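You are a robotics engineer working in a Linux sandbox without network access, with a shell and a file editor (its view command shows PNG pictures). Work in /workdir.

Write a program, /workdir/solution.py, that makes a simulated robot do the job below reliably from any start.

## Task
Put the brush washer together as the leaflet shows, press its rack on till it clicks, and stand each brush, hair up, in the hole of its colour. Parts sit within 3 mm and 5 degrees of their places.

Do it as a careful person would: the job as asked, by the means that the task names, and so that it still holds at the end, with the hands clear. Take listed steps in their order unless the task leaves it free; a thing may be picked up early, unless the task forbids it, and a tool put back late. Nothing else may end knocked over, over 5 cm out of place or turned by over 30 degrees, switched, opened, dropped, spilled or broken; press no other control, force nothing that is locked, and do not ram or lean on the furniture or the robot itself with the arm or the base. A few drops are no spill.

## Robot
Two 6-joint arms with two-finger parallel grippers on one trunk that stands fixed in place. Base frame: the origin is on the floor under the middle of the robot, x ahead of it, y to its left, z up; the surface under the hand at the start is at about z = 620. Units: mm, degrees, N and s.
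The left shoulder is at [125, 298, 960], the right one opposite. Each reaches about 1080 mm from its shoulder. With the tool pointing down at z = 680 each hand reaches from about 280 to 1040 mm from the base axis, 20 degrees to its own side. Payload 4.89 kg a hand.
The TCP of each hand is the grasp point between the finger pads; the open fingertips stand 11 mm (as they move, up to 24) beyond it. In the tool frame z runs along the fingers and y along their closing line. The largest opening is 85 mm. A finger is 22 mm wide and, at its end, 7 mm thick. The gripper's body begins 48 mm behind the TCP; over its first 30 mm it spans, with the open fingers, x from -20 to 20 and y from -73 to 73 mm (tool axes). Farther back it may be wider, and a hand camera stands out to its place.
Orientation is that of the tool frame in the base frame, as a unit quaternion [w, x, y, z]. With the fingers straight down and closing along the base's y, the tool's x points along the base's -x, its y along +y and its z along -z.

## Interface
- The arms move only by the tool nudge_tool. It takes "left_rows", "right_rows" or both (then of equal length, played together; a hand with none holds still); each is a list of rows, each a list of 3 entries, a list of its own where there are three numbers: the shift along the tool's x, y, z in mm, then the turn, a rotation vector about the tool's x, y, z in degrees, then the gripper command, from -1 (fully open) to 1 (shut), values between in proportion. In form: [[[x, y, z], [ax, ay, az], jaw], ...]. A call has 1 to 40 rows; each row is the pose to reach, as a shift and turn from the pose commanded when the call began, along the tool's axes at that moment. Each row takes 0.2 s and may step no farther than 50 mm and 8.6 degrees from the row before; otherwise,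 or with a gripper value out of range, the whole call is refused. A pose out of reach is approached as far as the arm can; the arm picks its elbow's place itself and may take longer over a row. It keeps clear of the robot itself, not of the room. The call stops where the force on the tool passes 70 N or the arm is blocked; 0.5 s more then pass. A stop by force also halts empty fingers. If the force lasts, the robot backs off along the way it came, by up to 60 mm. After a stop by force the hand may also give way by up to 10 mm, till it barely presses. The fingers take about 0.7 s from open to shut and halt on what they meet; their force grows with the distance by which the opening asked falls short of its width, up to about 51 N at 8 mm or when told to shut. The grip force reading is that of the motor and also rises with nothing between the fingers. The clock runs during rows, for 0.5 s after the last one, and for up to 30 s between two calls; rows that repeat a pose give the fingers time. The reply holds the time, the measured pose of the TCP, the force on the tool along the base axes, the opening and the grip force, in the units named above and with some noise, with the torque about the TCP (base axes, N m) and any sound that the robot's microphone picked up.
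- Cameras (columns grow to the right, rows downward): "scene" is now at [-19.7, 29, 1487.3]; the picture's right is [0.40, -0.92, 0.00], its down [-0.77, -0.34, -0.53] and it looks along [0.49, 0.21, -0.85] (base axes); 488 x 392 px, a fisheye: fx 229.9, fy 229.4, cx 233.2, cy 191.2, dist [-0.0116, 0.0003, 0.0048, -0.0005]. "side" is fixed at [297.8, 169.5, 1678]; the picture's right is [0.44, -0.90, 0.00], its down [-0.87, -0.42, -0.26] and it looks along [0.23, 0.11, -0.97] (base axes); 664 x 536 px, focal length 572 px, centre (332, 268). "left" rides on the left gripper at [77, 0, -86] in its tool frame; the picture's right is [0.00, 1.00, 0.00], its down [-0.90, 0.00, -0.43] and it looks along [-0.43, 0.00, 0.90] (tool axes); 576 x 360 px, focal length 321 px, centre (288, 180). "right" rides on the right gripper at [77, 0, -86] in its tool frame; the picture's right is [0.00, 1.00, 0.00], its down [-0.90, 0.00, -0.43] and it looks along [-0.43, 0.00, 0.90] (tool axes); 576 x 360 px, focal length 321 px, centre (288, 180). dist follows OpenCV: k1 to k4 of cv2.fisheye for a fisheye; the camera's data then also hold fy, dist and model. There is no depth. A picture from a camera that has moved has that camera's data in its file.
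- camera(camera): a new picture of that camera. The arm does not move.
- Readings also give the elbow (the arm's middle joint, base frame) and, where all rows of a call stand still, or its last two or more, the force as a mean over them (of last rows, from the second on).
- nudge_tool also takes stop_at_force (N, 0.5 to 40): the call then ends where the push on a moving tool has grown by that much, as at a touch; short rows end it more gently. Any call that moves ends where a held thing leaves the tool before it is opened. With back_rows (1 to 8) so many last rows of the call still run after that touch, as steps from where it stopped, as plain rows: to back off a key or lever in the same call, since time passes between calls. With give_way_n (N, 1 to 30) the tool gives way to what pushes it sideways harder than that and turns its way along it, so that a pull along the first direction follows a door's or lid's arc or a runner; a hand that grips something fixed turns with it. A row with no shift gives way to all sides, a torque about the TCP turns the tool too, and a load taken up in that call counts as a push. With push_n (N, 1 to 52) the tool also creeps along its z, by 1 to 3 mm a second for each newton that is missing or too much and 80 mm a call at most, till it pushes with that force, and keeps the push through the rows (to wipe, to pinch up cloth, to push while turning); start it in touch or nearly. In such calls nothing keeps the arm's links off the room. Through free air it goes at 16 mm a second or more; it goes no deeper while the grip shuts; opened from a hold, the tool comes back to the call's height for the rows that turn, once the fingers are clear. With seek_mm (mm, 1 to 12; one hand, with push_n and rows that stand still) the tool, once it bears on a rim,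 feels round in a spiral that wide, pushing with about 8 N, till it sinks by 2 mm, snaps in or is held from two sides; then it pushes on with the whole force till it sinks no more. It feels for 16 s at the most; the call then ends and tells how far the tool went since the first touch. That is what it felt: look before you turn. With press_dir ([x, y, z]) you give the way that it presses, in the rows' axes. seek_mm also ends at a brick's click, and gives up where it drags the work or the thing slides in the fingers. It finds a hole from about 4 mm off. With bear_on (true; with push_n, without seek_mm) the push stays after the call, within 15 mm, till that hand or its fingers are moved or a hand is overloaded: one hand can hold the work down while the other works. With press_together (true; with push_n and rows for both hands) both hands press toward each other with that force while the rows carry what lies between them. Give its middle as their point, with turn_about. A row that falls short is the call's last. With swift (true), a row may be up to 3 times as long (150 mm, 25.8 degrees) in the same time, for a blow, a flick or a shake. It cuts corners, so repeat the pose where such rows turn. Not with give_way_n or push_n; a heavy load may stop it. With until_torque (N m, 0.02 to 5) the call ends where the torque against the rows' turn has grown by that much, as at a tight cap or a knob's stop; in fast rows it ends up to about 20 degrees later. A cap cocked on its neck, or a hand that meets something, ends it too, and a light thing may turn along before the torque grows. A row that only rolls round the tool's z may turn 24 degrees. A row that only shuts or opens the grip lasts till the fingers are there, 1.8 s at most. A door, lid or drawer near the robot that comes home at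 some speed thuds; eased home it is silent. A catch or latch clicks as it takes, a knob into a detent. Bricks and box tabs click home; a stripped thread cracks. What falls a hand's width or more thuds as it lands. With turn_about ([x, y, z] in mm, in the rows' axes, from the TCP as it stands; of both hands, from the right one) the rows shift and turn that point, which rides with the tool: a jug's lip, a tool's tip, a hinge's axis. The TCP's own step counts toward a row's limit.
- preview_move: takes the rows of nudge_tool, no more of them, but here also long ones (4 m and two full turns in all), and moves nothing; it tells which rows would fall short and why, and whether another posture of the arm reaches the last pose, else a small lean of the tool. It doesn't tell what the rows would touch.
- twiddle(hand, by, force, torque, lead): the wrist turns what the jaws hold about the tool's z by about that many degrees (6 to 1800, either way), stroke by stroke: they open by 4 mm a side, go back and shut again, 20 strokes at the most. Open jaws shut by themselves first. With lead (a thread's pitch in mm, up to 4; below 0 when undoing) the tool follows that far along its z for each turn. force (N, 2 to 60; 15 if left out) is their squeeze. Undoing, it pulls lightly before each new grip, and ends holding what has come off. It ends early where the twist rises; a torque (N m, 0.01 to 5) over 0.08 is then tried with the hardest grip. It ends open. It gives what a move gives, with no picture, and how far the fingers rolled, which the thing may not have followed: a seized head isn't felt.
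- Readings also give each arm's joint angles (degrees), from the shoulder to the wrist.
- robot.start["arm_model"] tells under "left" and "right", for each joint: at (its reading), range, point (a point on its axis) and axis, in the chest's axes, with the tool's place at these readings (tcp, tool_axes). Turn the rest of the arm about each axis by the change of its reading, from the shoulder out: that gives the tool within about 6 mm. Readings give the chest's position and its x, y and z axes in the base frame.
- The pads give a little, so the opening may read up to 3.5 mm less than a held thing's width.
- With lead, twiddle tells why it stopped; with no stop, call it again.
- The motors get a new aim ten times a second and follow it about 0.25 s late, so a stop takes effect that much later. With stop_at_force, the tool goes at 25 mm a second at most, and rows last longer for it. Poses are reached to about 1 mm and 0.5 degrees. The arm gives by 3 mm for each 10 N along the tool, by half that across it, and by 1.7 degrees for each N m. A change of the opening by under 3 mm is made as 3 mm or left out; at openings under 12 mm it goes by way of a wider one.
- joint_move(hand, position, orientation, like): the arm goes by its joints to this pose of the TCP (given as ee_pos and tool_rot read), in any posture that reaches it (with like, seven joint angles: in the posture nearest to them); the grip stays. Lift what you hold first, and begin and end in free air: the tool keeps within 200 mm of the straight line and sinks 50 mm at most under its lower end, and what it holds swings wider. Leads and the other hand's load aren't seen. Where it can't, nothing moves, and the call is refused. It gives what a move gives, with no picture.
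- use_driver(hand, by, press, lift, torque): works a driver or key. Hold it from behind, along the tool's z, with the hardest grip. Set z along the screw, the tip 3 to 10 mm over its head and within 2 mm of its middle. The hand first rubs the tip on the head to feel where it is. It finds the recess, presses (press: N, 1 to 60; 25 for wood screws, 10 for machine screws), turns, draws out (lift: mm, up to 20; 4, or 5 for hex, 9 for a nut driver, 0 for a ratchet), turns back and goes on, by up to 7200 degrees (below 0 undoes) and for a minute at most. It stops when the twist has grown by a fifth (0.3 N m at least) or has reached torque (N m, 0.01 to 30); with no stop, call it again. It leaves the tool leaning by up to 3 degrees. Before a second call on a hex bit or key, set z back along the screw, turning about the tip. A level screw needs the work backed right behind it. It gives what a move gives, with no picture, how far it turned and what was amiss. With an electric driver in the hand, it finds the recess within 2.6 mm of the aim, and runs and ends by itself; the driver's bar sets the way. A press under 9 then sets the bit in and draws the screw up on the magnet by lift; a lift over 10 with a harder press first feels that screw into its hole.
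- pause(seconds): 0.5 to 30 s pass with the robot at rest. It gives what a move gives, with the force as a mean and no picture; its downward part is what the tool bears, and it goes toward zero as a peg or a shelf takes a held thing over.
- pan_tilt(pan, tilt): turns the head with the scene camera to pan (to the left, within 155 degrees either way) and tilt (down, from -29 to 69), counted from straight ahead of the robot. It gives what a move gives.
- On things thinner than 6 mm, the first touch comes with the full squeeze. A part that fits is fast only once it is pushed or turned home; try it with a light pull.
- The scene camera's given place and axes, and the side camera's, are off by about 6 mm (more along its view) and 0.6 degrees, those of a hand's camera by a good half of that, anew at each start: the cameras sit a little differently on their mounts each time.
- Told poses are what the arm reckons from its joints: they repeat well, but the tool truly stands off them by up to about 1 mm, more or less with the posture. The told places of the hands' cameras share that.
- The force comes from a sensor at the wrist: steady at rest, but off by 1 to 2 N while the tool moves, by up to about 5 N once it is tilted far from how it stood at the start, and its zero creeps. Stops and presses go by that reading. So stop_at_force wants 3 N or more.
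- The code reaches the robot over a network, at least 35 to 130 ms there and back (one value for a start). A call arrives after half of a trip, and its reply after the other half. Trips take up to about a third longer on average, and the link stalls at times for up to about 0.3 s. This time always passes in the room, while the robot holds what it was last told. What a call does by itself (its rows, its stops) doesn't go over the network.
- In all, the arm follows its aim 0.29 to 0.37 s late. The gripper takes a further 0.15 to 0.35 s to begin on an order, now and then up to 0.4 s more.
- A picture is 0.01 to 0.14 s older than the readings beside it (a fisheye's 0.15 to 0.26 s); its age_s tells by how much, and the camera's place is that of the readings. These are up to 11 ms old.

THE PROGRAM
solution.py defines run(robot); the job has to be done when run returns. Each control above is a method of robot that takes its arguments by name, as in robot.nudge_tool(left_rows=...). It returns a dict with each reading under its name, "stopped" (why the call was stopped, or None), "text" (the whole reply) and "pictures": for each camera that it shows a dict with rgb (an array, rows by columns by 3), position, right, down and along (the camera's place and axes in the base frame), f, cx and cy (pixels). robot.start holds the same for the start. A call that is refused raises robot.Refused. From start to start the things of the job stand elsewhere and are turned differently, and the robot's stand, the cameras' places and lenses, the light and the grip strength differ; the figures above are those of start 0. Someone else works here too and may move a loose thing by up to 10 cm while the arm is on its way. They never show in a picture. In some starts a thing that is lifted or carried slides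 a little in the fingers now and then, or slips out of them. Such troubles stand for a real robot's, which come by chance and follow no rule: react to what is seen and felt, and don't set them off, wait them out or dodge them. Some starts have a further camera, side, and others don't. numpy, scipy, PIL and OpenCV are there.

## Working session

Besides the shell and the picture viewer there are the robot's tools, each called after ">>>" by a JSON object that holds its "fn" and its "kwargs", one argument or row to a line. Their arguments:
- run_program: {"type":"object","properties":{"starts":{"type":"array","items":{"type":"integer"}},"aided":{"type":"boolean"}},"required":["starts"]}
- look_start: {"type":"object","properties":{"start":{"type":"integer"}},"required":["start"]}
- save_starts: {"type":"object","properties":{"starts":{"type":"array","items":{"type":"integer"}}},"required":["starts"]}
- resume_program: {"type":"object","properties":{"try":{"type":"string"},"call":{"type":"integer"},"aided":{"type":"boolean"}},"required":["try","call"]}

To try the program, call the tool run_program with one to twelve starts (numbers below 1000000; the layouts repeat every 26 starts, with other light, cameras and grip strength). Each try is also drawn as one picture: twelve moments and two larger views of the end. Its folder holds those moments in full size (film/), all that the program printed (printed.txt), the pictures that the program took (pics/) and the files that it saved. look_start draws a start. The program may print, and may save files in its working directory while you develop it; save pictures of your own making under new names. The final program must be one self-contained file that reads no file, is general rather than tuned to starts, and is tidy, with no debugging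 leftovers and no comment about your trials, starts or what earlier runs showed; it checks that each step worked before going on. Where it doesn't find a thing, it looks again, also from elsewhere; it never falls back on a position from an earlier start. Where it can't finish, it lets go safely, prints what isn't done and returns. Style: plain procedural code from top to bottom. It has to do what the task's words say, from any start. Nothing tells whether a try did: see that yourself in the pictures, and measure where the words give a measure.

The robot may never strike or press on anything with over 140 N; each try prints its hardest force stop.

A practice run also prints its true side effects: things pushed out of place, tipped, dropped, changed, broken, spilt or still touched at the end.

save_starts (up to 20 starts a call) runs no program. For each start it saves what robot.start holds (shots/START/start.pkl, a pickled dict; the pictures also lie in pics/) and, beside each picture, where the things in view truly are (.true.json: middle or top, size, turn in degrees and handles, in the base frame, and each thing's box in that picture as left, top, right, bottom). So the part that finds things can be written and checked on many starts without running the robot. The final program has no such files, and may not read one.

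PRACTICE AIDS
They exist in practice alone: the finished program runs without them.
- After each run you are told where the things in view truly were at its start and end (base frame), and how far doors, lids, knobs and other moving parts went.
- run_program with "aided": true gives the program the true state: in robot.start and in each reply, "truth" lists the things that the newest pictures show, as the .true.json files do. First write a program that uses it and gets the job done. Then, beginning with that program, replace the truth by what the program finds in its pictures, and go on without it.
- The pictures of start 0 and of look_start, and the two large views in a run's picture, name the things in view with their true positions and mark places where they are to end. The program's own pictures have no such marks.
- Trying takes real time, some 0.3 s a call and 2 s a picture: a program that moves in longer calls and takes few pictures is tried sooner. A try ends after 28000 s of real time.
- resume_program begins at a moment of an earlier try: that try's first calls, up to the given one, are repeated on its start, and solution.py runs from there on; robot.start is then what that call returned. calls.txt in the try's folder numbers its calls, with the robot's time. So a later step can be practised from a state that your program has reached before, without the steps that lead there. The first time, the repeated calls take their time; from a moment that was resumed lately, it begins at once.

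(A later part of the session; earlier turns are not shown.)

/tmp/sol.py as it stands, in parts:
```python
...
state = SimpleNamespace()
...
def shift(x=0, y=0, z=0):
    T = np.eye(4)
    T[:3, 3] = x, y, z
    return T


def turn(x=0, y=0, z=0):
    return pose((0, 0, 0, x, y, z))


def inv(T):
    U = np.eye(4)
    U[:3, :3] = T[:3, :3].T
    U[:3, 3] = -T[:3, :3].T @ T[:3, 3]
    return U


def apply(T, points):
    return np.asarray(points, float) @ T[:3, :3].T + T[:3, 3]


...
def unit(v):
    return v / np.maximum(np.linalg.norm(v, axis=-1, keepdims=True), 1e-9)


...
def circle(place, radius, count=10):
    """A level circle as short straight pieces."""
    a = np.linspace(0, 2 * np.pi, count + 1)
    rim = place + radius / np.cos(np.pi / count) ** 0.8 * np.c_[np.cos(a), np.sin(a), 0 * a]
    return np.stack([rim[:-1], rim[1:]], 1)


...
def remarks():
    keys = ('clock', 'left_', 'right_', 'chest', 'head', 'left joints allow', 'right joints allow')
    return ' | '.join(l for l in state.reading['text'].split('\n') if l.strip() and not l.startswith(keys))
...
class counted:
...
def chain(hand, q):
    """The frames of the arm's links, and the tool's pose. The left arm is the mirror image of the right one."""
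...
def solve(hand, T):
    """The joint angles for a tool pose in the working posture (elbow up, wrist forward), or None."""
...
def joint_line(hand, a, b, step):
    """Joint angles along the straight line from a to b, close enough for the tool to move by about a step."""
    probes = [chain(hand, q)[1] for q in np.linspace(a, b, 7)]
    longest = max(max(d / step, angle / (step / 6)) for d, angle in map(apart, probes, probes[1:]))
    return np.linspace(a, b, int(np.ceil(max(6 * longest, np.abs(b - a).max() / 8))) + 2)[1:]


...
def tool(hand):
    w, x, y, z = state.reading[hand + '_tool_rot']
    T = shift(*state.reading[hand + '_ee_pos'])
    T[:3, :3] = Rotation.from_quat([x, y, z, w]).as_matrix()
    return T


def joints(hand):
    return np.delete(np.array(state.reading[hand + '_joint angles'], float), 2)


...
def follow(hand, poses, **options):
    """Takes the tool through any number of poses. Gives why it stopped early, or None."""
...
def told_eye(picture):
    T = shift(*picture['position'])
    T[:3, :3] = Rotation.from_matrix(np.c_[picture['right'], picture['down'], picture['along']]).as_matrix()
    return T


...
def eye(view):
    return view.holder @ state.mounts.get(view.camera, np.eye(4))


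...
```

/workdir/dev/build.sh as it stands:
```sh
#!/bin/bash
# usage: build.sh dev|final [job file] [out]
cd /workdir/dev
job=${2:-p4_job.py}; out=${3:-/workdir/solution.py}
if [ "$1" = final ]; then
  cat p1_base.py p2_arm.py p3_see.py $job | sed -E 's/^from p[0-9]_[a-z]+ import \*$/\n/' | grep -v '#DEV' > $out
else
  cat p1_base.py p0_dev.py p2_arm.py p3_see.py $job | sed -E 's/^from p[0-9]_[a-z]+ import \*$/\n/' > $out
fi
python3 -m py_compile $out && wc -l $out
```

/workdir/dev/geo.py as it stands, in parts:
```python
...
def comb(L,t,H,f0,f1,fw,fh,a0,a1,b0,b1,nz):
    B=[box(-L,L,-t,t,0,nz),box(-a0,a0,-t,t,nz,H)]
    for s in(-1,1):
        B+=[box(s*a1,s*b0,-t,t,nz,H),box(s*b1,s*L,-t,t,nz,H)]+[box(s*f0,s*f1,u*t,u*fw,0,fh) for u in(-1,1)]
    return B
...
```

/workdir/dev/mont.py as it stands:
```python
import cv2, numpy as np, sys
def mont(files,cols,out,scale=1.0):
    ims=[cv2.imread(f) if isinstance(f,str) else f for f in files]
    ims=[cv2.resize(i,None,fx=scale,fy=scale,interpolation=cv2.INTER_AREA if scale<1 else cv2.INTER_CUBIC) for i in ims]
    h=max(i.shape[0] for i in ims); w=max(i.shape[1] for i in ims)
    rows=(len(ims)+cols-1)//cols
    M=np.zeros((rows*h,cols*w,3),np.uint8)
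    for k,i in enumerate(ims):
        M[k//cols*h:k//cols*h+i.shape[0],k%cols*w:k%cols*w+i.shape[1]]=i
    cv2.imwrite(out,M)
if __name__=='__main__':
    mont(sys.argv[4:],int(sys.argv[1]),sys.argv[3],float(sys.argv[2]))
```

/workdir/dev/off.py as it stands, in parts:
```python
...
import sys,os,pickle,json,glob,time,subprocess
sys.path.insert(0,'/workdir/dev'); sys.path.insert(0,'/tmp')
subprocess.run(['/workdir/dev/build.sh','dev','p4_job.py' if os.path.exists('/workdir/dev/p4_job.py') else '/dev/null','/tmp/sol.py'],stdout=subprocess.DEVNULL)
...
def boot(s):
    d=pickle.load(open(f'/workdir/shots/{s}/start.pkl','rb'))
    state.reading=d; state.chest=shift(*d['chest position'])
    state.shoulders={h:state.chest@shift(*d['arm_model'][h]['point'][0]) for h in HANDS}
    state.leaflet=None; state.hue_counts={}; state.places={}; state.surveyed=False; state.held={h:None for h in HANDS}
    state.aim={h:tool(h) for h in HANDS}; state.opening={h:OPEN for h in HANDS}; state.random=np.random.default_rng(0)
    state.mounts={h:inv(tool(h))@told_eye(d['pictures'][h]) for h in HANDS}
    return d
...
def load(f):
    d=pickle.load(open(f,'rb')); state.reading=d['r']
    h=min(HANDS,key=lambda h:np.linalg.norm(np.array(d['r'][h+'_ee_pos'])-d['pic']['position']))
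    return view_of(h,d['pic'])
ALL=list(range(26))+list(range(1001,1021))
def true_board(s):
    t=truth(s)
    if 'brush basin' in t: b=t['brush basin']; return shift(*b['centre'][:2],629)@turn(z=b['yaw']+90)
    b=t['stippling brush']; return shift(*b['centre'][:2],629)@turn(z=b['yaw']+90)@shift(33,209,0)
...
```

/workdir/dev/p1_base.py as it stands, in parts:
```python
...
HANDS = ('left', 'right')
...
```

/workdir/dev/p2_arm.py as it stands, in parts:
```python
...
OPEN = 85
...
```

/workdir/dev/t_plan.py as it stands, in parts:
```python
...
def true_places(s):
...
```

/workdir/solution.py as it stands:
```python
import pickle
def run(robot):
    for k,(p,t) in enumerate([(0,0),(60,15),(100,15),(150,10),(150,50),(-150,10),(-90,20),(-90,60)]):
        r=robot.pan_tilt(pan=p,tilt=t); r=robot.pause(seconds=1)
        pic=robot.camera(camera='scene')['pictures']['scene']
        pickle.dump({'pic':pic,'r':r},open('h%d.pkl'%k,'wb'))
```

View /tmp/m.png

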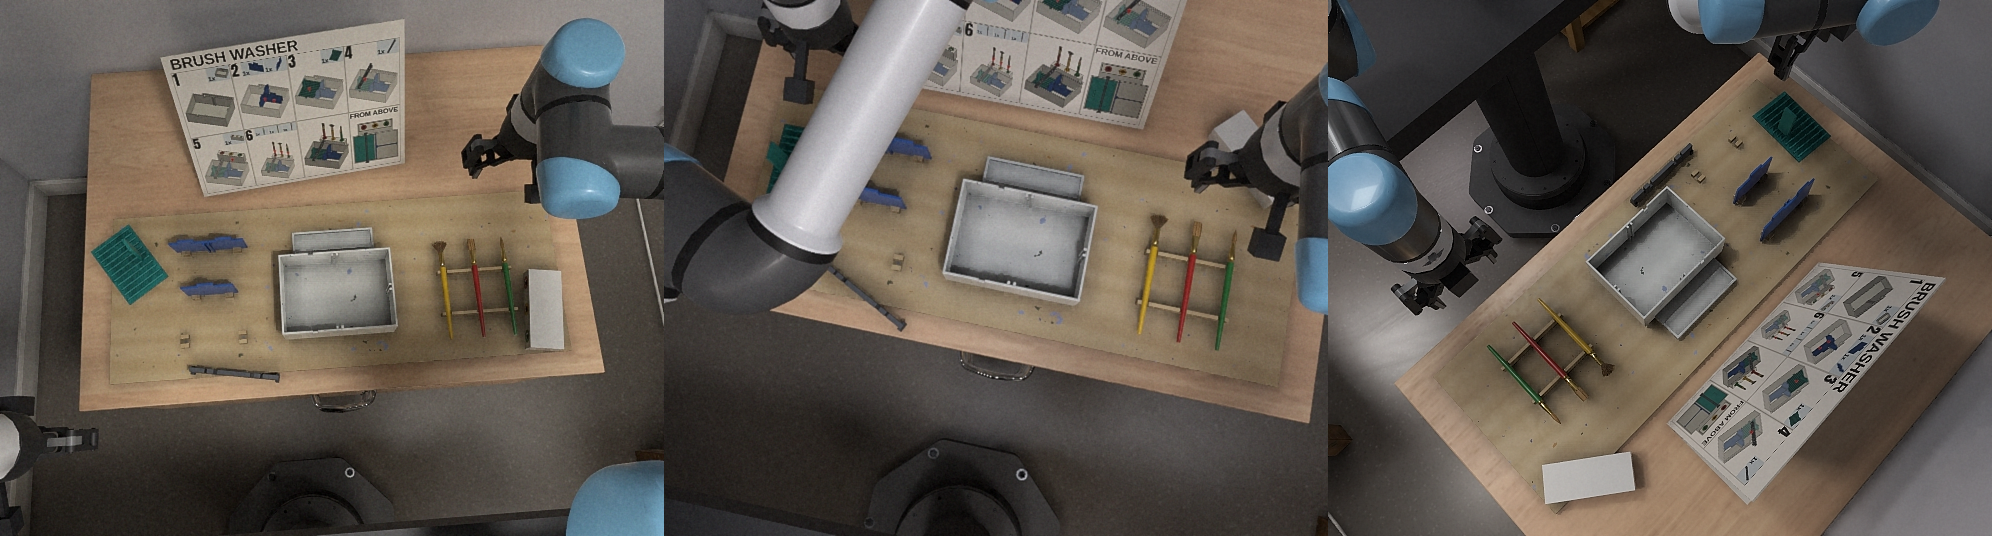

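```bash
cd /workdir; cat > /tmp/a.py <<'E'
import sys; sys.path.insert(0,'/workdir/dev')
from off import *
rays=[]
def P(s,k): return pickle.load(open(f'/workdir/runs/012_start{s}/h{k}.pkl','rb'))['pic']
def KK(p): return np.array([[p['f'],0,p['cx']-.5],[0,p['fy'],p['cy']-.5],[0,0,1]])
for s,k in ((3,1),(0,1),(0,2),(16,2)):
    p=P(s,k)
    g=p['rgb'].min(-1); m=np.uint8(g>0.88*np.percentile(g,99.5))
    n,lab,st,_=cv2.connectedComponentsWithStats(m); i=1+np.argmax(st[1:,4])
    c=max(cv2.findContours(np.uint8(lab==i),cv2.RETR_EXTERNAL,cv2.CHAIN_APPROX_NONE)[0],key=len).astype(np.float64)
    u=cv2.fisheye.undistortPoints(c,KK(p),np.array(p['dist']))
    hull=cv2.convexHull(u.astype(np.float32)); q=cv2.approxPolyDP(hull,0.03*cv2.arcLength(hull,True),True)[:,0]
    C=inv(true_board(s))@told_eye(p)
    d=unit(np.c_[q,np.ones(len(q))]@C[:3,:3].T); 
    o=np.argsort(d[:,2]); lo,hi=o[:2],o[2:]
    idx=list(lo[np.argsort(d[lo,0])])+list(hi[np.argsort(d[hi,0])])
    rays.append((C[:3,3],d[idx]))
XS=[]
for j in range(4):
    A=sum(np.eye(3)-np.outer(d[j],d[j]) for o,d in rays); b=sum((np.eye(3)-np.outer(d[j],d[j]))@o for o,d in rays)
    X=np.linalg.solve(A,b); print(X,[np.linalg.norm(np.cross(X-o,d[j])).round() for o,d in rays]); XS.append(X)
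XS=np.array(XS); c=XS.mean(0); ex=unit(XS[1]+XS[3]-XS[0]-XS[2]); ez=unit(XS[2]+XS[3]-XS[0]-XS[1]); print(c,ex,ez,np.cross(ez,ex))
def draw(p,s,pts,im):
    C=inv(true_board(s))@told_eye(p); L=apply(inv(C),pts); L=L[L[:,2]>10]
    if len(L)==0: return
    uv=cv2.fisheye.projectPoints(L[None],np.zeros(3),np.zeros(3),KK(p),np.array(p['dist']))[0][0]
    for u in uv: cv2.circle(im,(int(u[0]),int(u[1])),1,(0,0,255),-1)
pts=np.concatenate([np.linspace(XS[a],XS[b],12) for a,b in ((0,1),(1,3),(3,2),(2,0))])
ims=[]
for s in ALL:
    p=pickle.load(open(f'/workdir/shots/{s}/start.pkl','rb'))['pictures']['scene']
    im=p['rgb'][:,:,::-1].copy(); draw(p,s,pts,im); cv2.putText(im,str(s),(150,20),0,.7,(0,255,255),2); ims.append(im[:260,:220])
mont(ims,12,'/tmp/m.png',0.75)
E
python3 /tmp/a.py
```

```text
[-630.67  380.29  783.92] [np.float64(0.0), np.float64(5.0), np.float64(8.0), np.float64(5.0)]
[-342.17  351.77  778.22] [np.float64(5.0), np.float64(7.0), np.float64(4.0), np.float64(6.0)]
[-630.72  394.19  975.63] [np.float64(5.0), np.float64(5.0), np.float64(3.0), np.float64(2.0)]
[-336.58  337.57  972.55] [np.float64(3.0), np.float64(3.0), np.float64(6.0), np.float64(5.0)]
[-485.03  365.95  877.58] [ 0.99 -0.14 -0.01] [ 0.01 -0.    1.  ] [ 0.14  0.99 -0.  ]
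```

View /tmp/m.png

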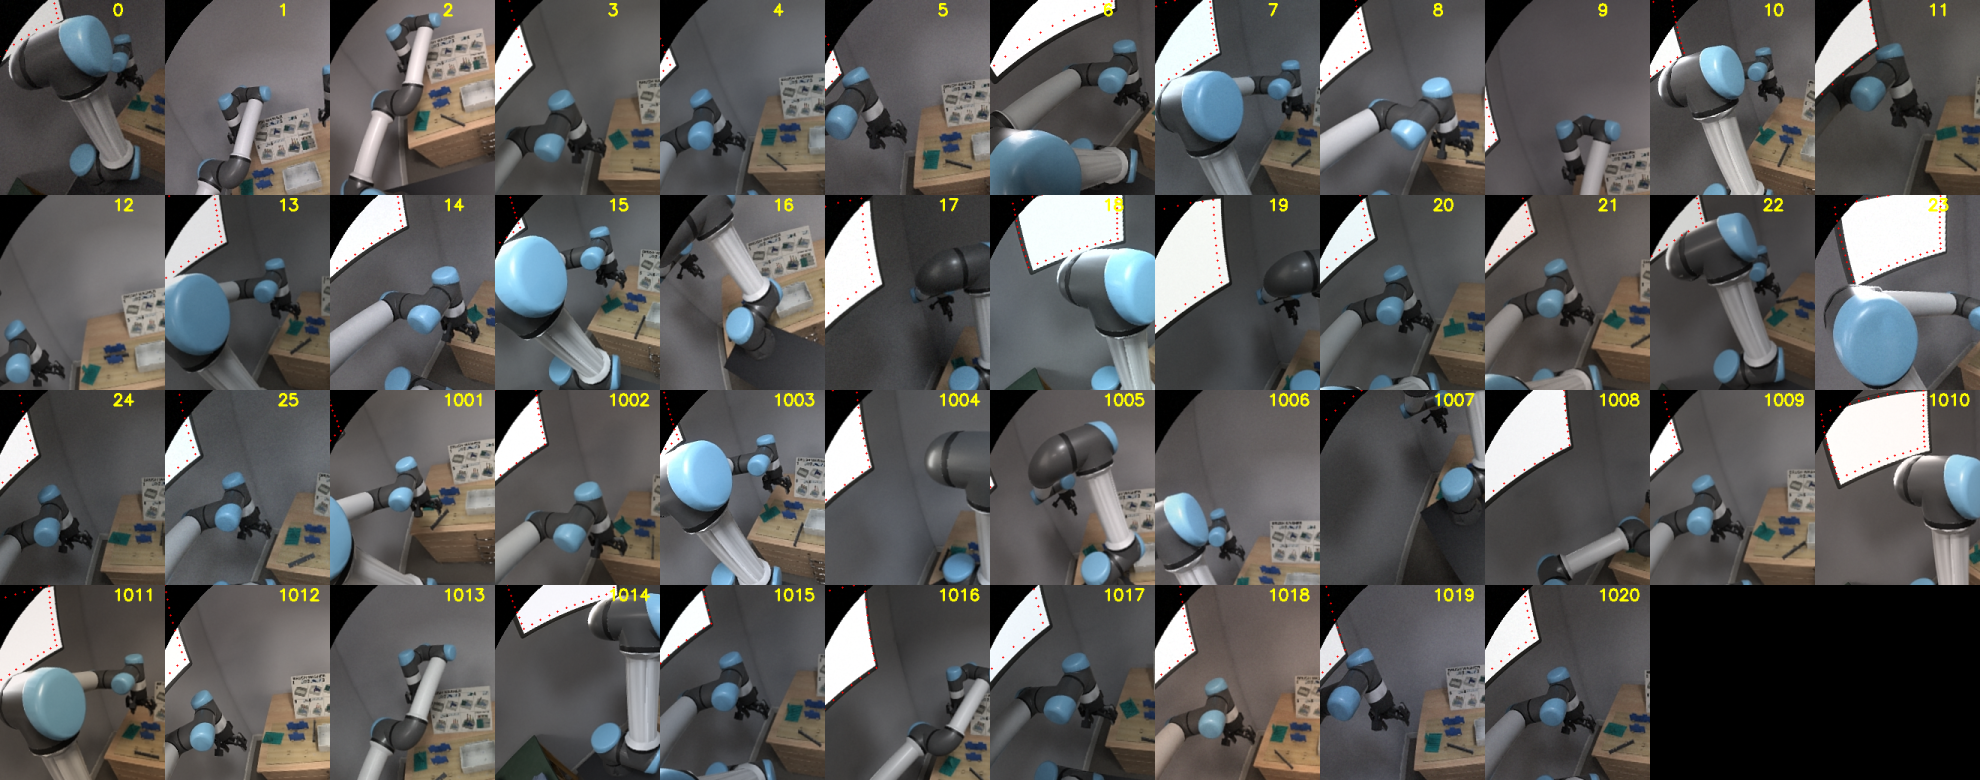

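```bash
cd /workdir
cat > /tmp/a.py <<'E'
import sys; sys.path.insert(0,'/workdir/dev')
from off import *
from scipy.optimize import least_squares
def P(s,k): return pickle.load(open(f'/workdir/runs/012_start{s}/h{k}.pkl','rb'))['pic']
def KK(p): return np.array([[p['f'],0,p['cx']-.5],[0,p['fy'],p['cy']-.5],[0,0,1]])
pics=[(s,P(s,k)) for s,k in ((3,1),(0,1),(0,2),(16,2),(3,2),(16,1),(3,0),(0,0),(16,0),(16,4))]+[(s,pickle.load(open(f'/workdir/shots/{s}/start.pkl','rb'))['pictures']['scene']) for s in ALL]
def frame(x): return shift(*x[:3])@turn(z=x[3])@turn(x=x[4])
def res(x,o,d):
    Fi=inv(frame(x)); o2=apply(Fi,o); d2=d@Fi[:3,:3].T; t=-o2[1]/d2[:,1]; h=o2+d2*t[:,None]
    return np.maximum(np.abs(h[:,0])-x[5]/2,np.abs(h[:,2])-x[6]/2),t
x=np.array([-485,366,877,-8,0,300,200.]); data=[]
for s,p in pics:
    g=p['rgb'].min(-1).astype(float); top=np.percentile(g,99.8)
    if top<190: continue
    m=np.uint8(g>0.6*top+10)
    m=cv2.morphologyEx(np.uint8(g>0.9*top),cv2.MORPH_OPEN,np.ones((3,3))); m=cv2.dilate(m,np.ones((3,3)))*(g>0.62*top)
    n,lab,st,_=cv2.connectedComponentsWithStats(m); i=1+np.argmax(st[1:,4])
    if st[i,4]<800: continue
    c=max(cv2.findContours(np.uint8(lab==i),cv2.RETR_EXTERNAL,cv2.CHAIN_APPROX_NONE)[0],key=len).astype(np.float64)
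    c=c[(c[:,0,0]>2)&(c[:,0,1]>2)&(c[:,0,0]<g.shape[1]-3)&(np.hypot(c[:,0,0]-p['cx'],c[:,0,1]-p['cy'])<235)]
    if len(c)<20: continue
    u=cv2.fisheye.undistortPoints(c,KK(p),np.array(p['dist']))[:,0]
    C=inv(true_board(s))@told_eye(p); d=unit(np.c_[u,np.ones(len(u))]@C[:3,:3].T)
    r,t=res(x,C[:3,3],d); k=(np.abs(r)<40)&(t>0)
    if k.sum()>15: data.append((s,C[:3,3],d[k][::3]))
print(len(data))
f=least_squares(lambda x:np.concatenate([res(x,o,d)[0] for s,o,d in data]),x,loss='cauchy',f_scale=4)
x=f.x; print(x); print([(s,round(float(np.median(res(x,o,d)[0])),1)) for s,o,d in data])
F=frame(x)
def draw(p,s,pts,im,col,sc):
    C=inv(true_board(s))@told_eye(p); L=apply(inv(C),pts); L=L[L[:,2]>10]
    if len(L)==0: return
    uv=cv2.fisheye.projectPoints(L[None],np.zeros(3),np.zeros(3),KK(p),np.array(p['dist']))[0][0]
    for u in uv: cv2.circle(im,(int((u[0]+.5)*sc),int((u[1]+.5)*sc)),1,col,-1)
def rect(w,h,y): 
    X=apply(F,[[-w/2,y,-h/2],[w/2,y,-h/2],[w/2,y,h/2],[-w/2,y,h/2]]); return np.concatenate([np.linspace(X[a],X[(a+1)%4],20) for a in range(4)])
ims=[]
for s,p in [pics[i] for i in (0,4,2,3,9,6)]:
    im=cv2.resize((255*(p['rgb'][:,:,::-1]/255.)**.6).astype(np.uint8),None,fx=1.4,fy=1.4); draw(p,s,rect(x[5]+20,x[6]+20,0),im,(0,0,255),1.4); draw(p,s,rect(x[5]+20,x[6]+20,80),im,(0,255,0),1.4); ims.append(im)
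mont(ims,3,'/tmp/m.png')
d=boot(3); print(d['arm_model']['left']['range'],d['arm_model']['left']['at'],state.shoulders['left'][:3,3])
E
python3 /tmp/a.py
```

```text
37
[-475.79  376.46  869.79   -8.      4.2   316.53  209.47]
[(3, -0.1), (0, -6.6), (0, 1.1), (16, -0.7), (3, 0.9), (16, 0.8), (3, 1.4), (16, 1.0), (0, 8.6), (3, 2.9), (6, 8.6), (7, 0.1), (8, 0.5), (10, 1.6), (11, -16.3), (13, 2.8), (14, -6.6), (17, 8.7), (18, 2.7), (19, 7.6), (20, 2.1), (21, -6.0), (22, -5.7), (23, -0.5), (24, -4.8), (25, -3.3), (1002, -11.5), (1004, -9.2), (1008, -8.4), (1010, 1.3), (1011, 5.5), (1014, -1.9), (1015, -13.3), (1016, -15.3), (1017, 2.2), (1018, -7.0), (1020, 0.6)]
[[-170.0, 170.0], [-95.0, 112.0], [0.0, 0.0], [2.0, 164.0], [-66.0, 273.0], [-170.0, 170.0], [-175.0, 175.0]] [0.04, -28.72, 0.0, 137.48, 108.83, 89.9, 0.07] [ 60.3 419.9 960.1]
```

View /tmp/m.png

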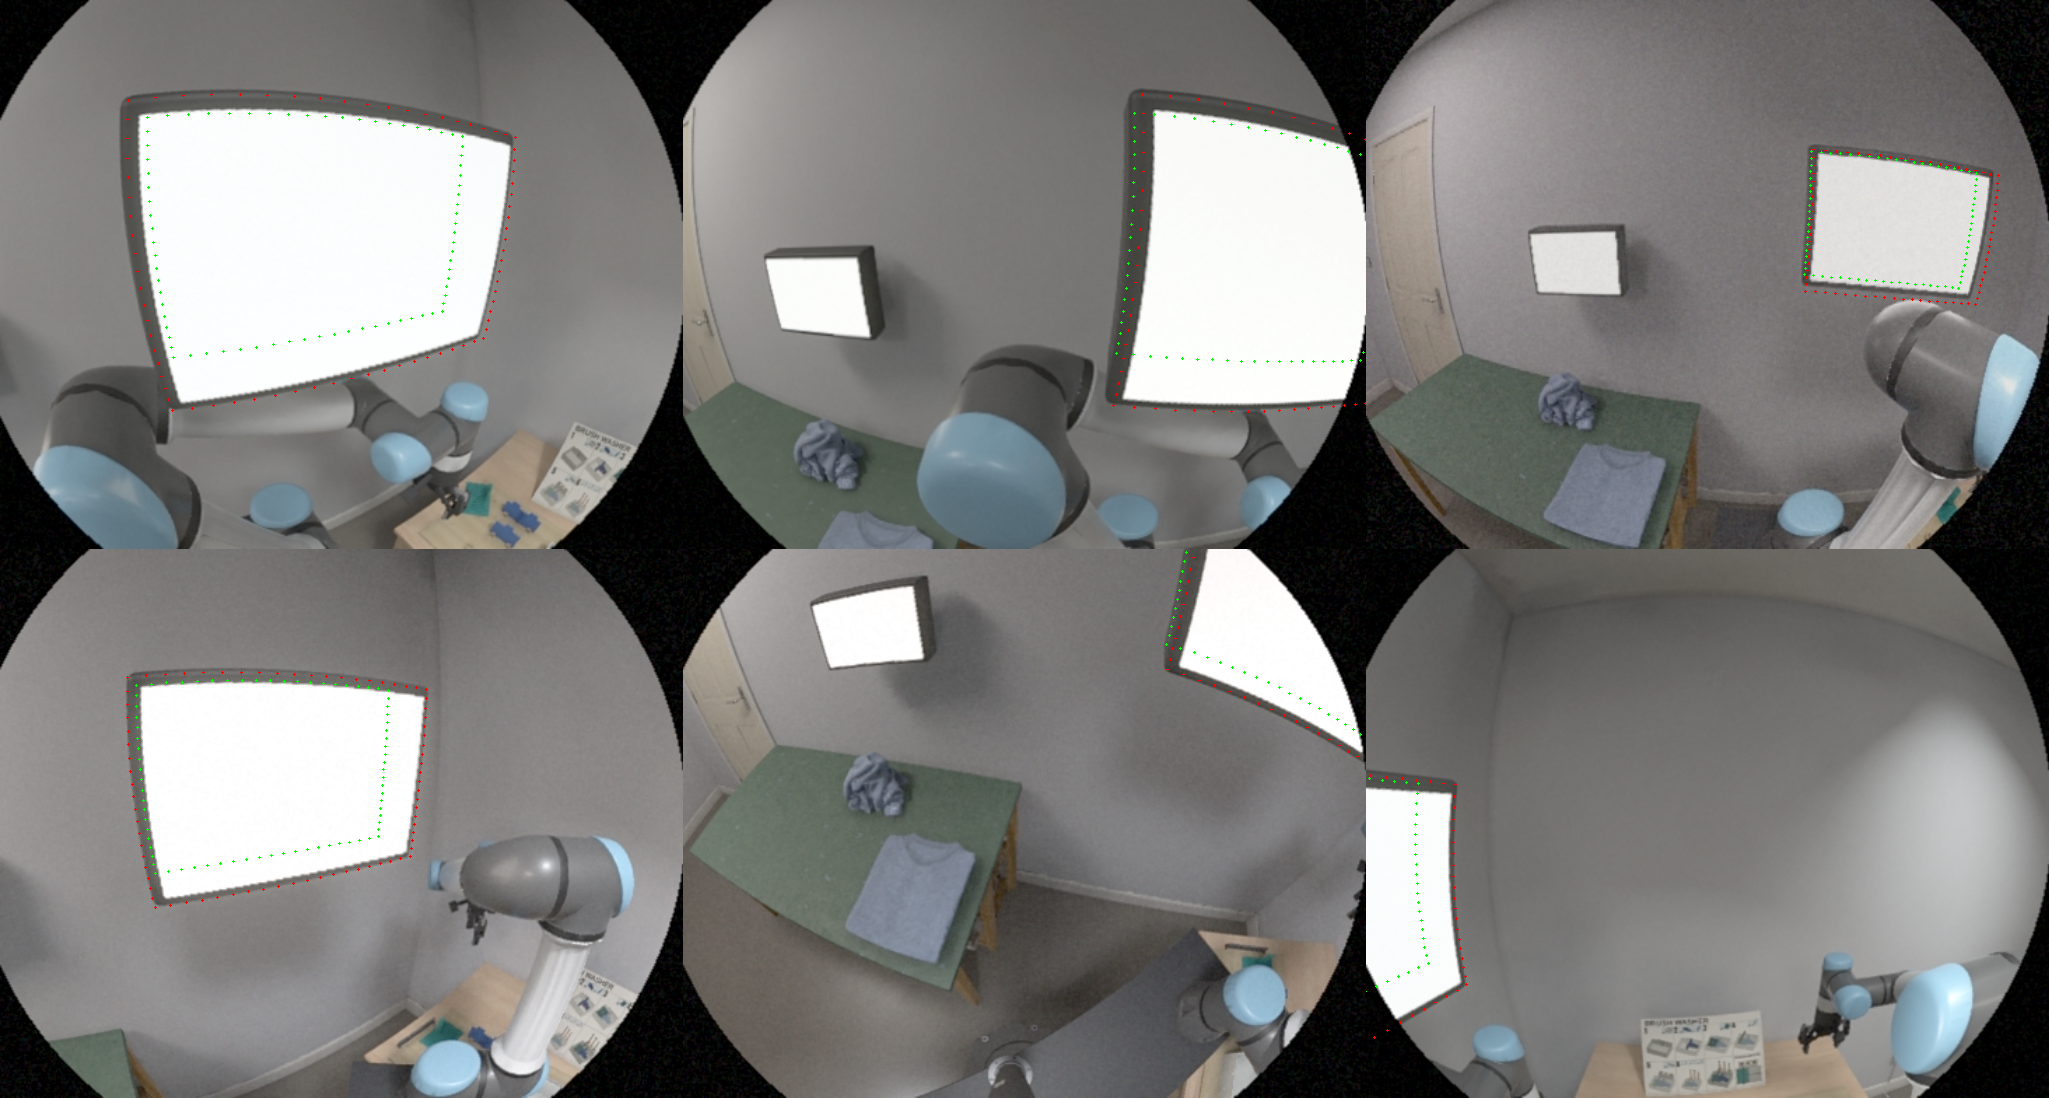

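```bash
cd /workdir
ls runs; cat runs/005_start1/solution.py | head -40; cut -c1-400 runs/005_start1/printed.txt | head -40; cat > /tmp/a.py <<'E'
from t_plan import *
for s in range(26):
    d=boot(s); P=true_places(s); B=P['basin']; S=state.shoulders['right'][:3,3]
    o=[]
    for n,p in (('long divider',(-35,0,62)),('short divider',(0,0,62)),('scrub plate',(0,26,66)),('comb',(0,0,19)),('rack',(0,0,31))):
        if n in P:
            X=apply(P[n],p); r=X[:2]-S[:2]; a=(np.degrees(np.arctan2(P[n][1,0],P[n][0,0])-np.arctan2(r[1],r[0]))+45)%90-45
            o.append('%s %4d(%3d) b%s'%(n[:4],np.linalg.norm(r),a,apply(inv(B),X)[:2].round().astype(int)) if n in('scrub plate','comb','rack') else '%s %4d'%(n[:4],np.linalg.norm(r)))
    print(s,B[:2,3].round(),'FREE ' if joints('left')[1]>-10 else 'stuck',' | '.join(o))
E
cd dev; cp /tmp/a.py /tmp/b.py; PYTHONPATH=. python3 /tmp/b.py
```

```text
002_start1
004_start0
005_start1
006_start0
007_start0
008_start0
010_start0
011_start0
011_start3
012_start0
012_start16
012_start3
import numpy as np, cv2, pickle
from scipy.spatial.transform import Rotation as Rot
S={}
def note(r):
    S['r']=r
    return r
def pose(h):
    r=S['r']; w,x,y,z=r[h+'_tool_rot']
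    return np.array(r[h+'_ee_pos'],float), Rot.from_quat([x,y,z,w]).as_matrix()
def rows_to(h,p,R,jaw,step=45,ang=8):
    p0,R0=pose(h)
    d=R0.T@(np.array(p,float)-p0); rv=np.degrees(Rot.from_matrix(R0.T@R).as_rotvec())
    n=int(max(1,np.ceil(max(np.linalg.norm(d)/step,np.linalg.norm(rv)/ang))))
    return [[list(d*k/n),list(rv*k/n),jaw] for k in range(1,n+1)]
def go(h,p,R,jaw=-1,step=45,ang=8,**kw):
    rows=rows_to(h,p,R,jaw,step,ang)
    while len(rows)>39:
        note(S['robot'].nudge_tool(**{h+'_rows':rows[:39]},**kw)); rows=rows_to(h,p,R,jaw,step,ang)
    r=note(S['robot'].nudge_tool(**{h+'_rows':rows+rows[-1:]},**kw))
    q,Q=pose(h)
    print('go',h,np.round(p,1),'err',np.round(q-p,1),round(np.degrees(Rot.from_matrix(Q.T@R).magnitude()),2),r['stopped'],r[h+'_joint angles'],list(r['pictures']))
    return r
def rz(a): return Rot.from_euler('z',a,degrees=True).as_matrix()
def ry(a): return Rot.from_euler('y',a,degrees=True).as_matrix()
def rx(a): return Rot.from_euler('x',a,degrees=True).as_matrix()
DOWN=np.array([[-1,0,0],[0,1,0],[0,0,-1.]])
CAMP=np.array([77,0,-86.]); CAMA=np.array([-0.4293,0,0.9032])
def view(h,target,dist,yaw,elev,jaw=-1,name=None):
    # camera looks toward heading yaw, elev degrees below level
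    R=rz(yaw)@ry(elev-64.58)@DOWN
    c=np.array(target,float)-dist*(R@CAMA)
    go(h,c-R@CAMP,R,jaw)
    return snap(h,name)
def snap(h,name=None):
    r=S['robot'].camera(camera=h)
    pic=r['pictures'][h]
    if name:
        cv2.imwrite(name+'.png',pic['rgb'][:,:,::-1]); pickle.dump({'pic':pic,'r':{k:v for k,v in S['r'].items() if k!='pictures'}},open(name+'.pkl','wb'))
    return pic
def run(robot):
{'stopped': None, 'text': 'left hand would fall short: row 1, 2, 3 (row 1: joint 2 at its end (1 is at the shoulder); short by 148.0 mm and 0.0 degrees; no clear posture reaches the last pose from here; it does with the tool turned by [11.0, 11.0, 0.0] degrees about the base axes)', 'left hand would fall short': 'row 1, 2, 3 (row 1: joint 2 at its end (1 is at the shoulder); short by 148.0 mm and 
refused [600, 300, 950] it found no way there; nothing moved
jm 2.9 stopped (left hand): the force on the tool passed its limit at 160 N (the readings are from after the stop); the commanded pose is now the measured one [421.6, 259.4, 1200.1] [-118.4, -75.4, 0.0, 95.0, -13.3, 63.6, -124.9] ['clock: 2.9', 'the left wrist leant on something, up to 80 N', 'stops so far: 1, the hardest at 160 N', 'stopped (left hand): the force on the tool passed its limit at 1
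{'stopped': None, 'text': "left hand would fall short: row 1, 2, 3 (row 1: the arm would meet the robot's body; short by 79.0 mm and 0.0 degrees; no clear posture reaches the last pose from here)", 'left hand would fall short': "row 1, 2, 3 (row 1: the arm would meet the robot's body; short by 79.0 mm and 0.0 degrees; no clear posture reaches the last pose from here)", 'pictures': {}}Traceback (most recent call last):
  File "/tmp/b.py", line 1, in <module>
    from t_plan import *
  File "/workdir/dev/t_plan.py", line 1, in <module>
    from off import *
  File "/workdir/dev/off.py", line 5, in <module>
    from sol import *
  File "/tmp/sol.py", line 12, in <module>
    import cv2
ModuleNotFoundError: No module named 'cv2'
```

```bash
cd /workdir; sed -n 40,70p runs/005_start1/solution.py; cat runs/005_start1/printed.txt; (echo "import sys; sys.path.insert(0,'/workdir/dev')"; cat /tmp/a.py) > /tmp/b.py; python3 /tmp/b.py
```

```text
def run(robot):
    S['robot']=robot; note(robot.start)
    def jm(h,p,R,like):
        x,y,z,w=Rot.from_matrix(R).as_quat()
        try:
            r=note(robot.joint_move(hand=h,position=list(map(float,p)),orientation=[w,x,y,z],like=like))
            print('jm',r['clock'],r['stopped'],r[h+'_ee_pos'],r[h+'_joint angles'], [l for l in r['text'].split('\n') if not l.startswith(('left_','right_','chest','head'))])
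            return True
        except robot.Refused as e:
            print('refused',p,e); return False
    pv=robot.preview_move(left_rows=[[[200,0,0],[0,0,0],-1],[[400,0,0],[0,0,0],-1],[[550,0,100],[0,0,0],-1]])
    print(pv)
    for p in ([600,300,950],[500,400,1100],[450,400,1300]):
        if jm('left',p,DOWN,[0,10,0,100,110,90,0]): break
    pv=robot.preview_move(left_rows=[[[200,0,0],[0,0,0],-1],[[300,100,250],[0,0,0],-1],[[450,100,250],[0,0,0],-1]])
    print(pv)
{'stopped': None, 'text': 'left hand would fall short: row 1, 2, 3 (row 1: joint 2 at its end (1 is at the shoulder); short by 148.0 mm and 0.0 degrees; no clear posture reaches the last pose from here; it does with the tool turned by [11.0, 11.0, 0.0] degrees about the base axes)', 'left hand would fall short': 'row 1, 2, 3 (row 1: joint 2 at its end (1 is at the shoulder); short by 148.0 mm and 0.0 degrees; no clear posture reaches the last pose from here; it does with the tool turned by [11.0, 11.0, 0.0] degrees about the base axes)', 'pictures': {}}
refused [600, 300, 950] it found no way there; nothing moved
jm 2.9 stopped (left hand): the force on the tool passed its limit at 160 N (the readings are from after the stop); the commanded pose is now the measured one [421.6, 259.4, 1200.1] [-118.4, -75.4, 0.0, 95.0, -13.3, 63.6, -124.9] ['clock: 2.9', 'the left wrist leant on something, up to 80 N', 'stops so far: 1, the hardest at 160 N', 'stopped (left hand): the force on the tool passed its limit at 160 N (the readings are from after the stop); the commanded pose is now the measured one']
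{'stopped': None, 'text': "left hand would fall short: row 1, 2, 3 (row 1: the arm would meet the robot's body; short by 79.0 mm and 0.0 degrees; no clear posture reaches the last pose from here)", 'left hand would fall short': "row 1, 2, 3 (row 1: the arm would meet the robot's body; short by 79.0 mm and 0.0 degrees; no clear posture reaches the last pose from here)", 'pictures': {}}
0 [638. 200.] FREE  long 1111 | shor 1033 | scru 1199( 39) b[ 34 412] | comb  908( 27) b[-141  177] | rack  816(-11) b[ 170 -292]
1 [638.   0.] stuck long  958 | shor  874 | scru 1018( 36) b[ 25 401] | comb  771(  6) b[-157  226] | rack  768( 40) b[ 187 -344]
2 [638. -50.] stuck long  922 | shor  836 | scru  894( 17) b[-67 364] | comb  717( -3) b[-132  192] | rack  722(  0) b[ 145 -367]
3 [ 588. -100.] stuck long  851 | shor  766 | scru  931(-14) b[ 82 384] | comb  635( 25) b[-164  201] | rack  447(  1) b[ -86 -391]
4 [638.   0.] stuck long  958 | shor  873 | scru 1043( 32) b[ 49 414] | comb  842( -8) b[-153  307] | rack  758( 24) b[ 178 -355]
5 [ 638. -100.] stuck long  888 | shor  801 | scru  904( 28) b[-33 402] | comb  704( 14) b[-111  207] | rack  720( 10) b[ 139 -387]
6 [638.   0.] stuck long  958 | shor  874 | scru  987( 24) b[-28 400] | comb  855(-19) b[-135  312] | rack  744(-12) b[ 159 -316]
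7 [738. 100.] FREE  long 1099 | shor 1015 | scru 1175( 43) b[ 34 415] | comb  931(  6) b[-120  226] | rack  904( 37) b[ 202 -312]
8 [688.  50.] stuck long 1029 | shor  944 | scru 1124(-18) b[ 84 401] | comb  736( 33) b[-187  120] | rack  729( 24) b[  99 -406]
9 [ 638. -100.] stuck long  888 | shor  801 | scru  881( 32) b[-39 378] | comb  626( 44) b[-146  134] | rack  741(-34) b[ 163 -356]
10 [638. 200.] FREE  long 1112 | shor 1033 | scru 1222( 14) b[ 22 445] | comb  961( 30) b[-110  220] | rack  825(  6) b[ 176 -285]
11 [ 638. -100.] stuck long  888 | shor  801 | scru  964(-29) b[ 54 409] | comb  723(  1) b[-144  259] | rack  767( 34) b[ 189 -319]
12 [638. -50.] stuck long  922 | shor  836 | scru  966(  8) b[-45 437] | comb  866( 41) b[ 40 237] | rack  736( 37) b[ 159 -379]
13 [738. 100.] FREE  long 1099 | shor 1015 | scru 1171( 32) b[ 35 409] | comb  971(  0) b[-130  282] | rack  906( 23) b[ 205 -314]
14 [688.  50.] stuck long 1029 | shor  944 | scru 1125(  3) b[ 87 399] | comb  828(-38) b[-83 154] | rack  802(-10) b[ 162 -330]
15 [638. 200.] FREE  long 1111 | shor 1033 | scru 1209( -8) b[ 28 426] | comb  883( 29) b[-123  138] | rack  600(-25) b[ -29 -377]
16 [416. 488.] FREE  long 1180 | shor 1089 | scru 1211(-40) b[ 24 401] | comb 1204( 42) b[-29 449] | rack  968(-22) b[  74 -406]
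17 [416. 488.] FREE  long 1180 | shor 1089 | scru 1241( -4) b[ 45 423] | comb  978(-34) b[-73 144] | rack 1034( -3) b[ 128 -224]
18 [638. 200.] FREE  long 1112 | shor 1033 | scru 1148( 40) b[-41 396] | comb  854( 21) b[-156  123] | rack  789(-12) b[ 156 -330]
19 [416. 488.] FREE  long 1180 | shor 1089 | scru 1150( 36) b[-85 428] | comb  914(-33) b[-139  126] | rack 1080( 15) b[ 185 -337]
20 [638.   0.] stuck long  958 | shor  873 | scru 1004(-31) b[  9 395] | comb  771( 35) b[-64 155] | rack  733( 25) b[ 151 -339]
21 [638.   0.] stuck long  958 | shor  873 | scru 1017( 14) b[ 30 396] | comb  754( -8) b[-123  182] | rack  559( -5) b[ -19 -403]
22 [638. 200.] FREE  long 1111 | shor 1033 | scru 1170(  9) b[-57 429] | comb 1242(-20) b[103 419] | rack  813(-41) b[ 184 -334]
23 [738. 100.] FREE  long 1099 | shor 1015 | scru 1133( 30) b[ 42 355] | comb  902( 31) b[-145  208] | rack  921(-39) b[ 214 -289]
24 [638. -50.] stuck long  922 | shor  836 | scru  979( 25) b[  3 419] | comb  806(-41) b[ 53 132] | rack  766(  2) b[ 183 -277]
25 [588.   0.] stuck long  924 | shor  842 | scru  963( 42) b[ 39 359] | comb  802( 28) b[-140  282] | rack  687( 34) b[ 146 -287]
```

```bash
cd /workdir
cat > dev/x_pass.py <<'E'
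from p3_see import *
def run(robot):
    start = robot.start
    state.robot, state.reading, state.random = counted(robot), start, np.random.default_rng(0)
    state.chest = shift(*start['chest position'])
    state.shoulders = {hand: state.chest @ shift(*start['arm_model'][hand]['point'][0]) for hand in HANDS}
    state.aim = {hand: tool(hand) for hand in HANDS}
    state.opening = dict.fromkeys(HANDS, OPEN); state.clicked=False
    def Q(s,l): 
        e=140-max(l,0)*0.9
        return np.array([s,l,e,l+e,90,s])
    def go(q,step):
        return follow('left',[chain('left',x)[1] for x in joint_line('left',joints('left'),q,step)])
    go(Q(8,-25),20)
    for l in range(-22,36,3):
        st=go(Q(8,l),4)
        print(l,joints('left'),remarks())
        if st or 'leant' in state.reading['text']:
            go(Q(8,l-10),8); break
E
dev/build.sh dev x_pass.py
```

```text
961 /workdir/solution.py
```

>>> {"fn": "run_program", "kwargs": {
  "starts": [14]
}}

```text
start 14: the program ran to its end; ended at 11 s after 6 calls; force stops 0; side effects: none; picture: runs/013_start14/film.png
truly, at the start (base frame, mm): long divider middle [768.0, 290.0, 672.0], turned 180.0 degrees; short divider middle [683.0, 290.0, 672.0], turned -90.0 degrees; scrub plate middle [754.0, 464.0, 670.0], turned 144.0 degrees; wiper comb middle [605.0, 204.0, 644.0], turned 100.0 degrees; flat wash brush middle [655.0, -221.0, 649.0], turned -90.0 degrees; stippling brush middle [655.0, -159.0, 649.0], turned -90.0 degrees; pointed brush middle [655.0, -281.0, 649.0], turned -90.0 degrees; brush rack middle [850.0, -280.0, 646.0], turned 0.0 degrees; brush basin middle [688.0, 50.0, 664.0], turned -90.0 degrees
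truly, at the end (base frame, mm): long divider middle [768.0, 290.0, 672.0], turned 180.0 degrees; short divider middle [683.0, 290.0, 672.0], turned -90.0 degrees; scrub plate middle [754.0, 464.0, 670.0], turned 144.0 degrees; wiper comb middle [605.0, 204.0, 644.0], turned 100.0 degrees; flat wash brush middle [655.0, -221.0, 649.0], turned -90.0 degrees; stippling brush middle [655.0, -159.0, 649.0], turned -90.0 degrees; pointed brush middle [655.0, -281.0, 649.0], turned -90.0 degrees; brush rack middle [850.0, -280.0, 646.0], turned 0.0 degrees; brush basin middle [688.0, 50.0, 664.0], turned -90.0 degrees
-22 [  8. -22. 140. 118.  90.   8.] 
-19 [  7.9 -19.1 140.1 120.9  90.    7.9] 
-16 [  7.9 -16.  139.9 123.9  90.    7.9] 
-13 [  7.9 -13.2 140.  126.8  89.9   7.9] the left forearm leant on something, up to 41 N | hardest press of base, trunk or arm so far: 41 N
```

>>> {"fn": "save_starts", "kwargs": {
  "starts": [2010,2016,2036,2042,2062,2068,2088,2094,2114,2120,2140,2146,2166,2172]
}}

```text
shots/2010: start.pkl, pics/000_scene.true.json, pics/000_right.true.json, pics/000_left.true.json, pics/000_side.true.json
shots/2016: start.pkl, pics/000_scene.true.json, pics/000_right.true.json, pics/000_left.true.json, pics/000_side.true.json
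shots/2036: start.pkl, pics/000_scene.true.json, pics/000_right.true.json, pics/000_left.true.json, pics/000_side.true.json
shots/2042: start.pkl, pics/000_scene.true.json, pics/000_right.true.json, pics/000_left.true.json, pics/000_side.true.json
shots/2062: start.pkl, pics/000_scene.true.json, pics/000_right.true.json, pics/000_left.true.json, pics/000_side.true.json
shots/2068: start.pkl, pics/000_scene.true.json, pics/000_right.true.json, pics/000_left.true.json, pics/000_side.true.json
shots/2088: start.pkl, pics/000_scene.true.json, pics/000_right.true.json, pics/000_left.true.json, pics/000_side.true.json
shots/2094: start.pkl, pics/000_scene.true.json, pics/000_right.true.json, pics/000_left.true.json, pics/000_side.true.json
shots/2114: start.pkl, pics/000_scene.true.json, pics/000_right.true.json, pics/000_left.true.json, pics/000_side.true.json
shots/2120: start.pkl, pics/000_scene.true.json, pics/000_right.true.json, pics/000_left.true.json, pics/000_side.true.json
shots/2140: start.pkl, pics/000_scene.true.json, pics/000_right.true.json, pics/000_left.true.json, pics/000_side.true.json
shots/2146: start.pkl, pics/000_scene.true.json, pics/000_right.true.json, pics/000_left.true.json, pics/000_side.true.json
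shots/2166: start.pkl, pics/000_scene.true.json, pics/000_right.true.json, pics/000_left.true.json, pics/000_side.true.json
shots/2172: start.pkl, pics/000_scene.true.json, pics/000_right.true.json, pics/000_left.true.json, pics/000_side.true.json
```

```bash
cd /workdir
cat > /tmp/a.py <<'E'
import sys; sys.path.insert(0,'/workdir/dev')
from off import *
for s in (2010, 2016, 2036, 2042, 2062, 2068, 2088, 2094, 2114, 2120, 2140, 2146, 2166, 2172):
    boot(s); print(s%26,joints('left').round(),end=' | ')
def P(s,k): return pickle.load(open(f'/workdir/runs/012_start{s}/h{k}.pkl','rb'))['pic']
def KK(p): return np.array([[p['f'],0,p['cx']-.5],[0,p['fy'],p['cy']-.5],[0,0,1]])
def draw(p,s,pts,im,col,sc):
    C=inv(true_board(s))@told_eye(p); L=apply(inv(C),pts); L=L[L[:,2]>10]
    if len(L)==0: return
    uv=cv2.fisheye.projectPoints(L[None],np.zeros(3),np.zeros(3),KK(p),np.array(p['dist']))[0][0]
    for u in uv: cv2.circle(im,(int((u[0]+.5)*sc),int((u[1]+.5)*sc)),1,col,-1)
ims=[]
for s,k in ((3,6),(0,6),(16,6),(3,7),(0,7),(16,7)):
    p=P(s,k); im=cv2.resize((255*(p['rgb'][:,:,::-1]/255.)**.6).astype(np.uint8),None,fx=1.4,fy=1.4)
    X=np.array([[-210,-500,-9],[510,-500,-9],[510,500,-9],[-210,500,-9]]); draw(p,s,np.concatenate([np.linspace(X[a],X[(a+1)%4],40) for a in range(4)]),im,(0,0,255),1.4)
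    X=np.array([[-1400,-900,170],[-450,-900,170],[-450,-2000,170],[-1400,-2000,170]]); draw(p,s,np.concatenate([np.linspace(X[a],X[(a+1)%4],40) for a in range(4)]),im,(0,255,0),1.4)
    ims.append(im)
mont(ims,3,'/tmp/m.png')
E
python3 /tmp/a.py
```

```text
8 [  0. -29. 138. 109.  90.   0.] | 14 [ 16. -20. 130. 110.  90.  16.] | 8 [  0. -29. 137. 109.  90.   0.] | 14 [ 15. -19. 137. 118.  90.  15.] | 8 [  0. -29. 138. 109.  90.   0.] | 14 [  0. -29. 138. 109.  90.   0.] | 8 [ 17. -20. 129. 110.  90.  17.] | 14 [  0. -29. 137. 109.  90.   0.] | 8 [  0. -29. 138. 109.  90.   0.] | 14 [  0. -29. 138. 109.  90.   0.] | 8 [  0. -29. 138. 109.  90.   0.] | 14 [  0. -29. 138. 109.  90.   0.] | 8 [ 18. -21. 118.  98.  90.  18.] | 14 [ 16. -19. 133. 114.  90.  16.] | 
```

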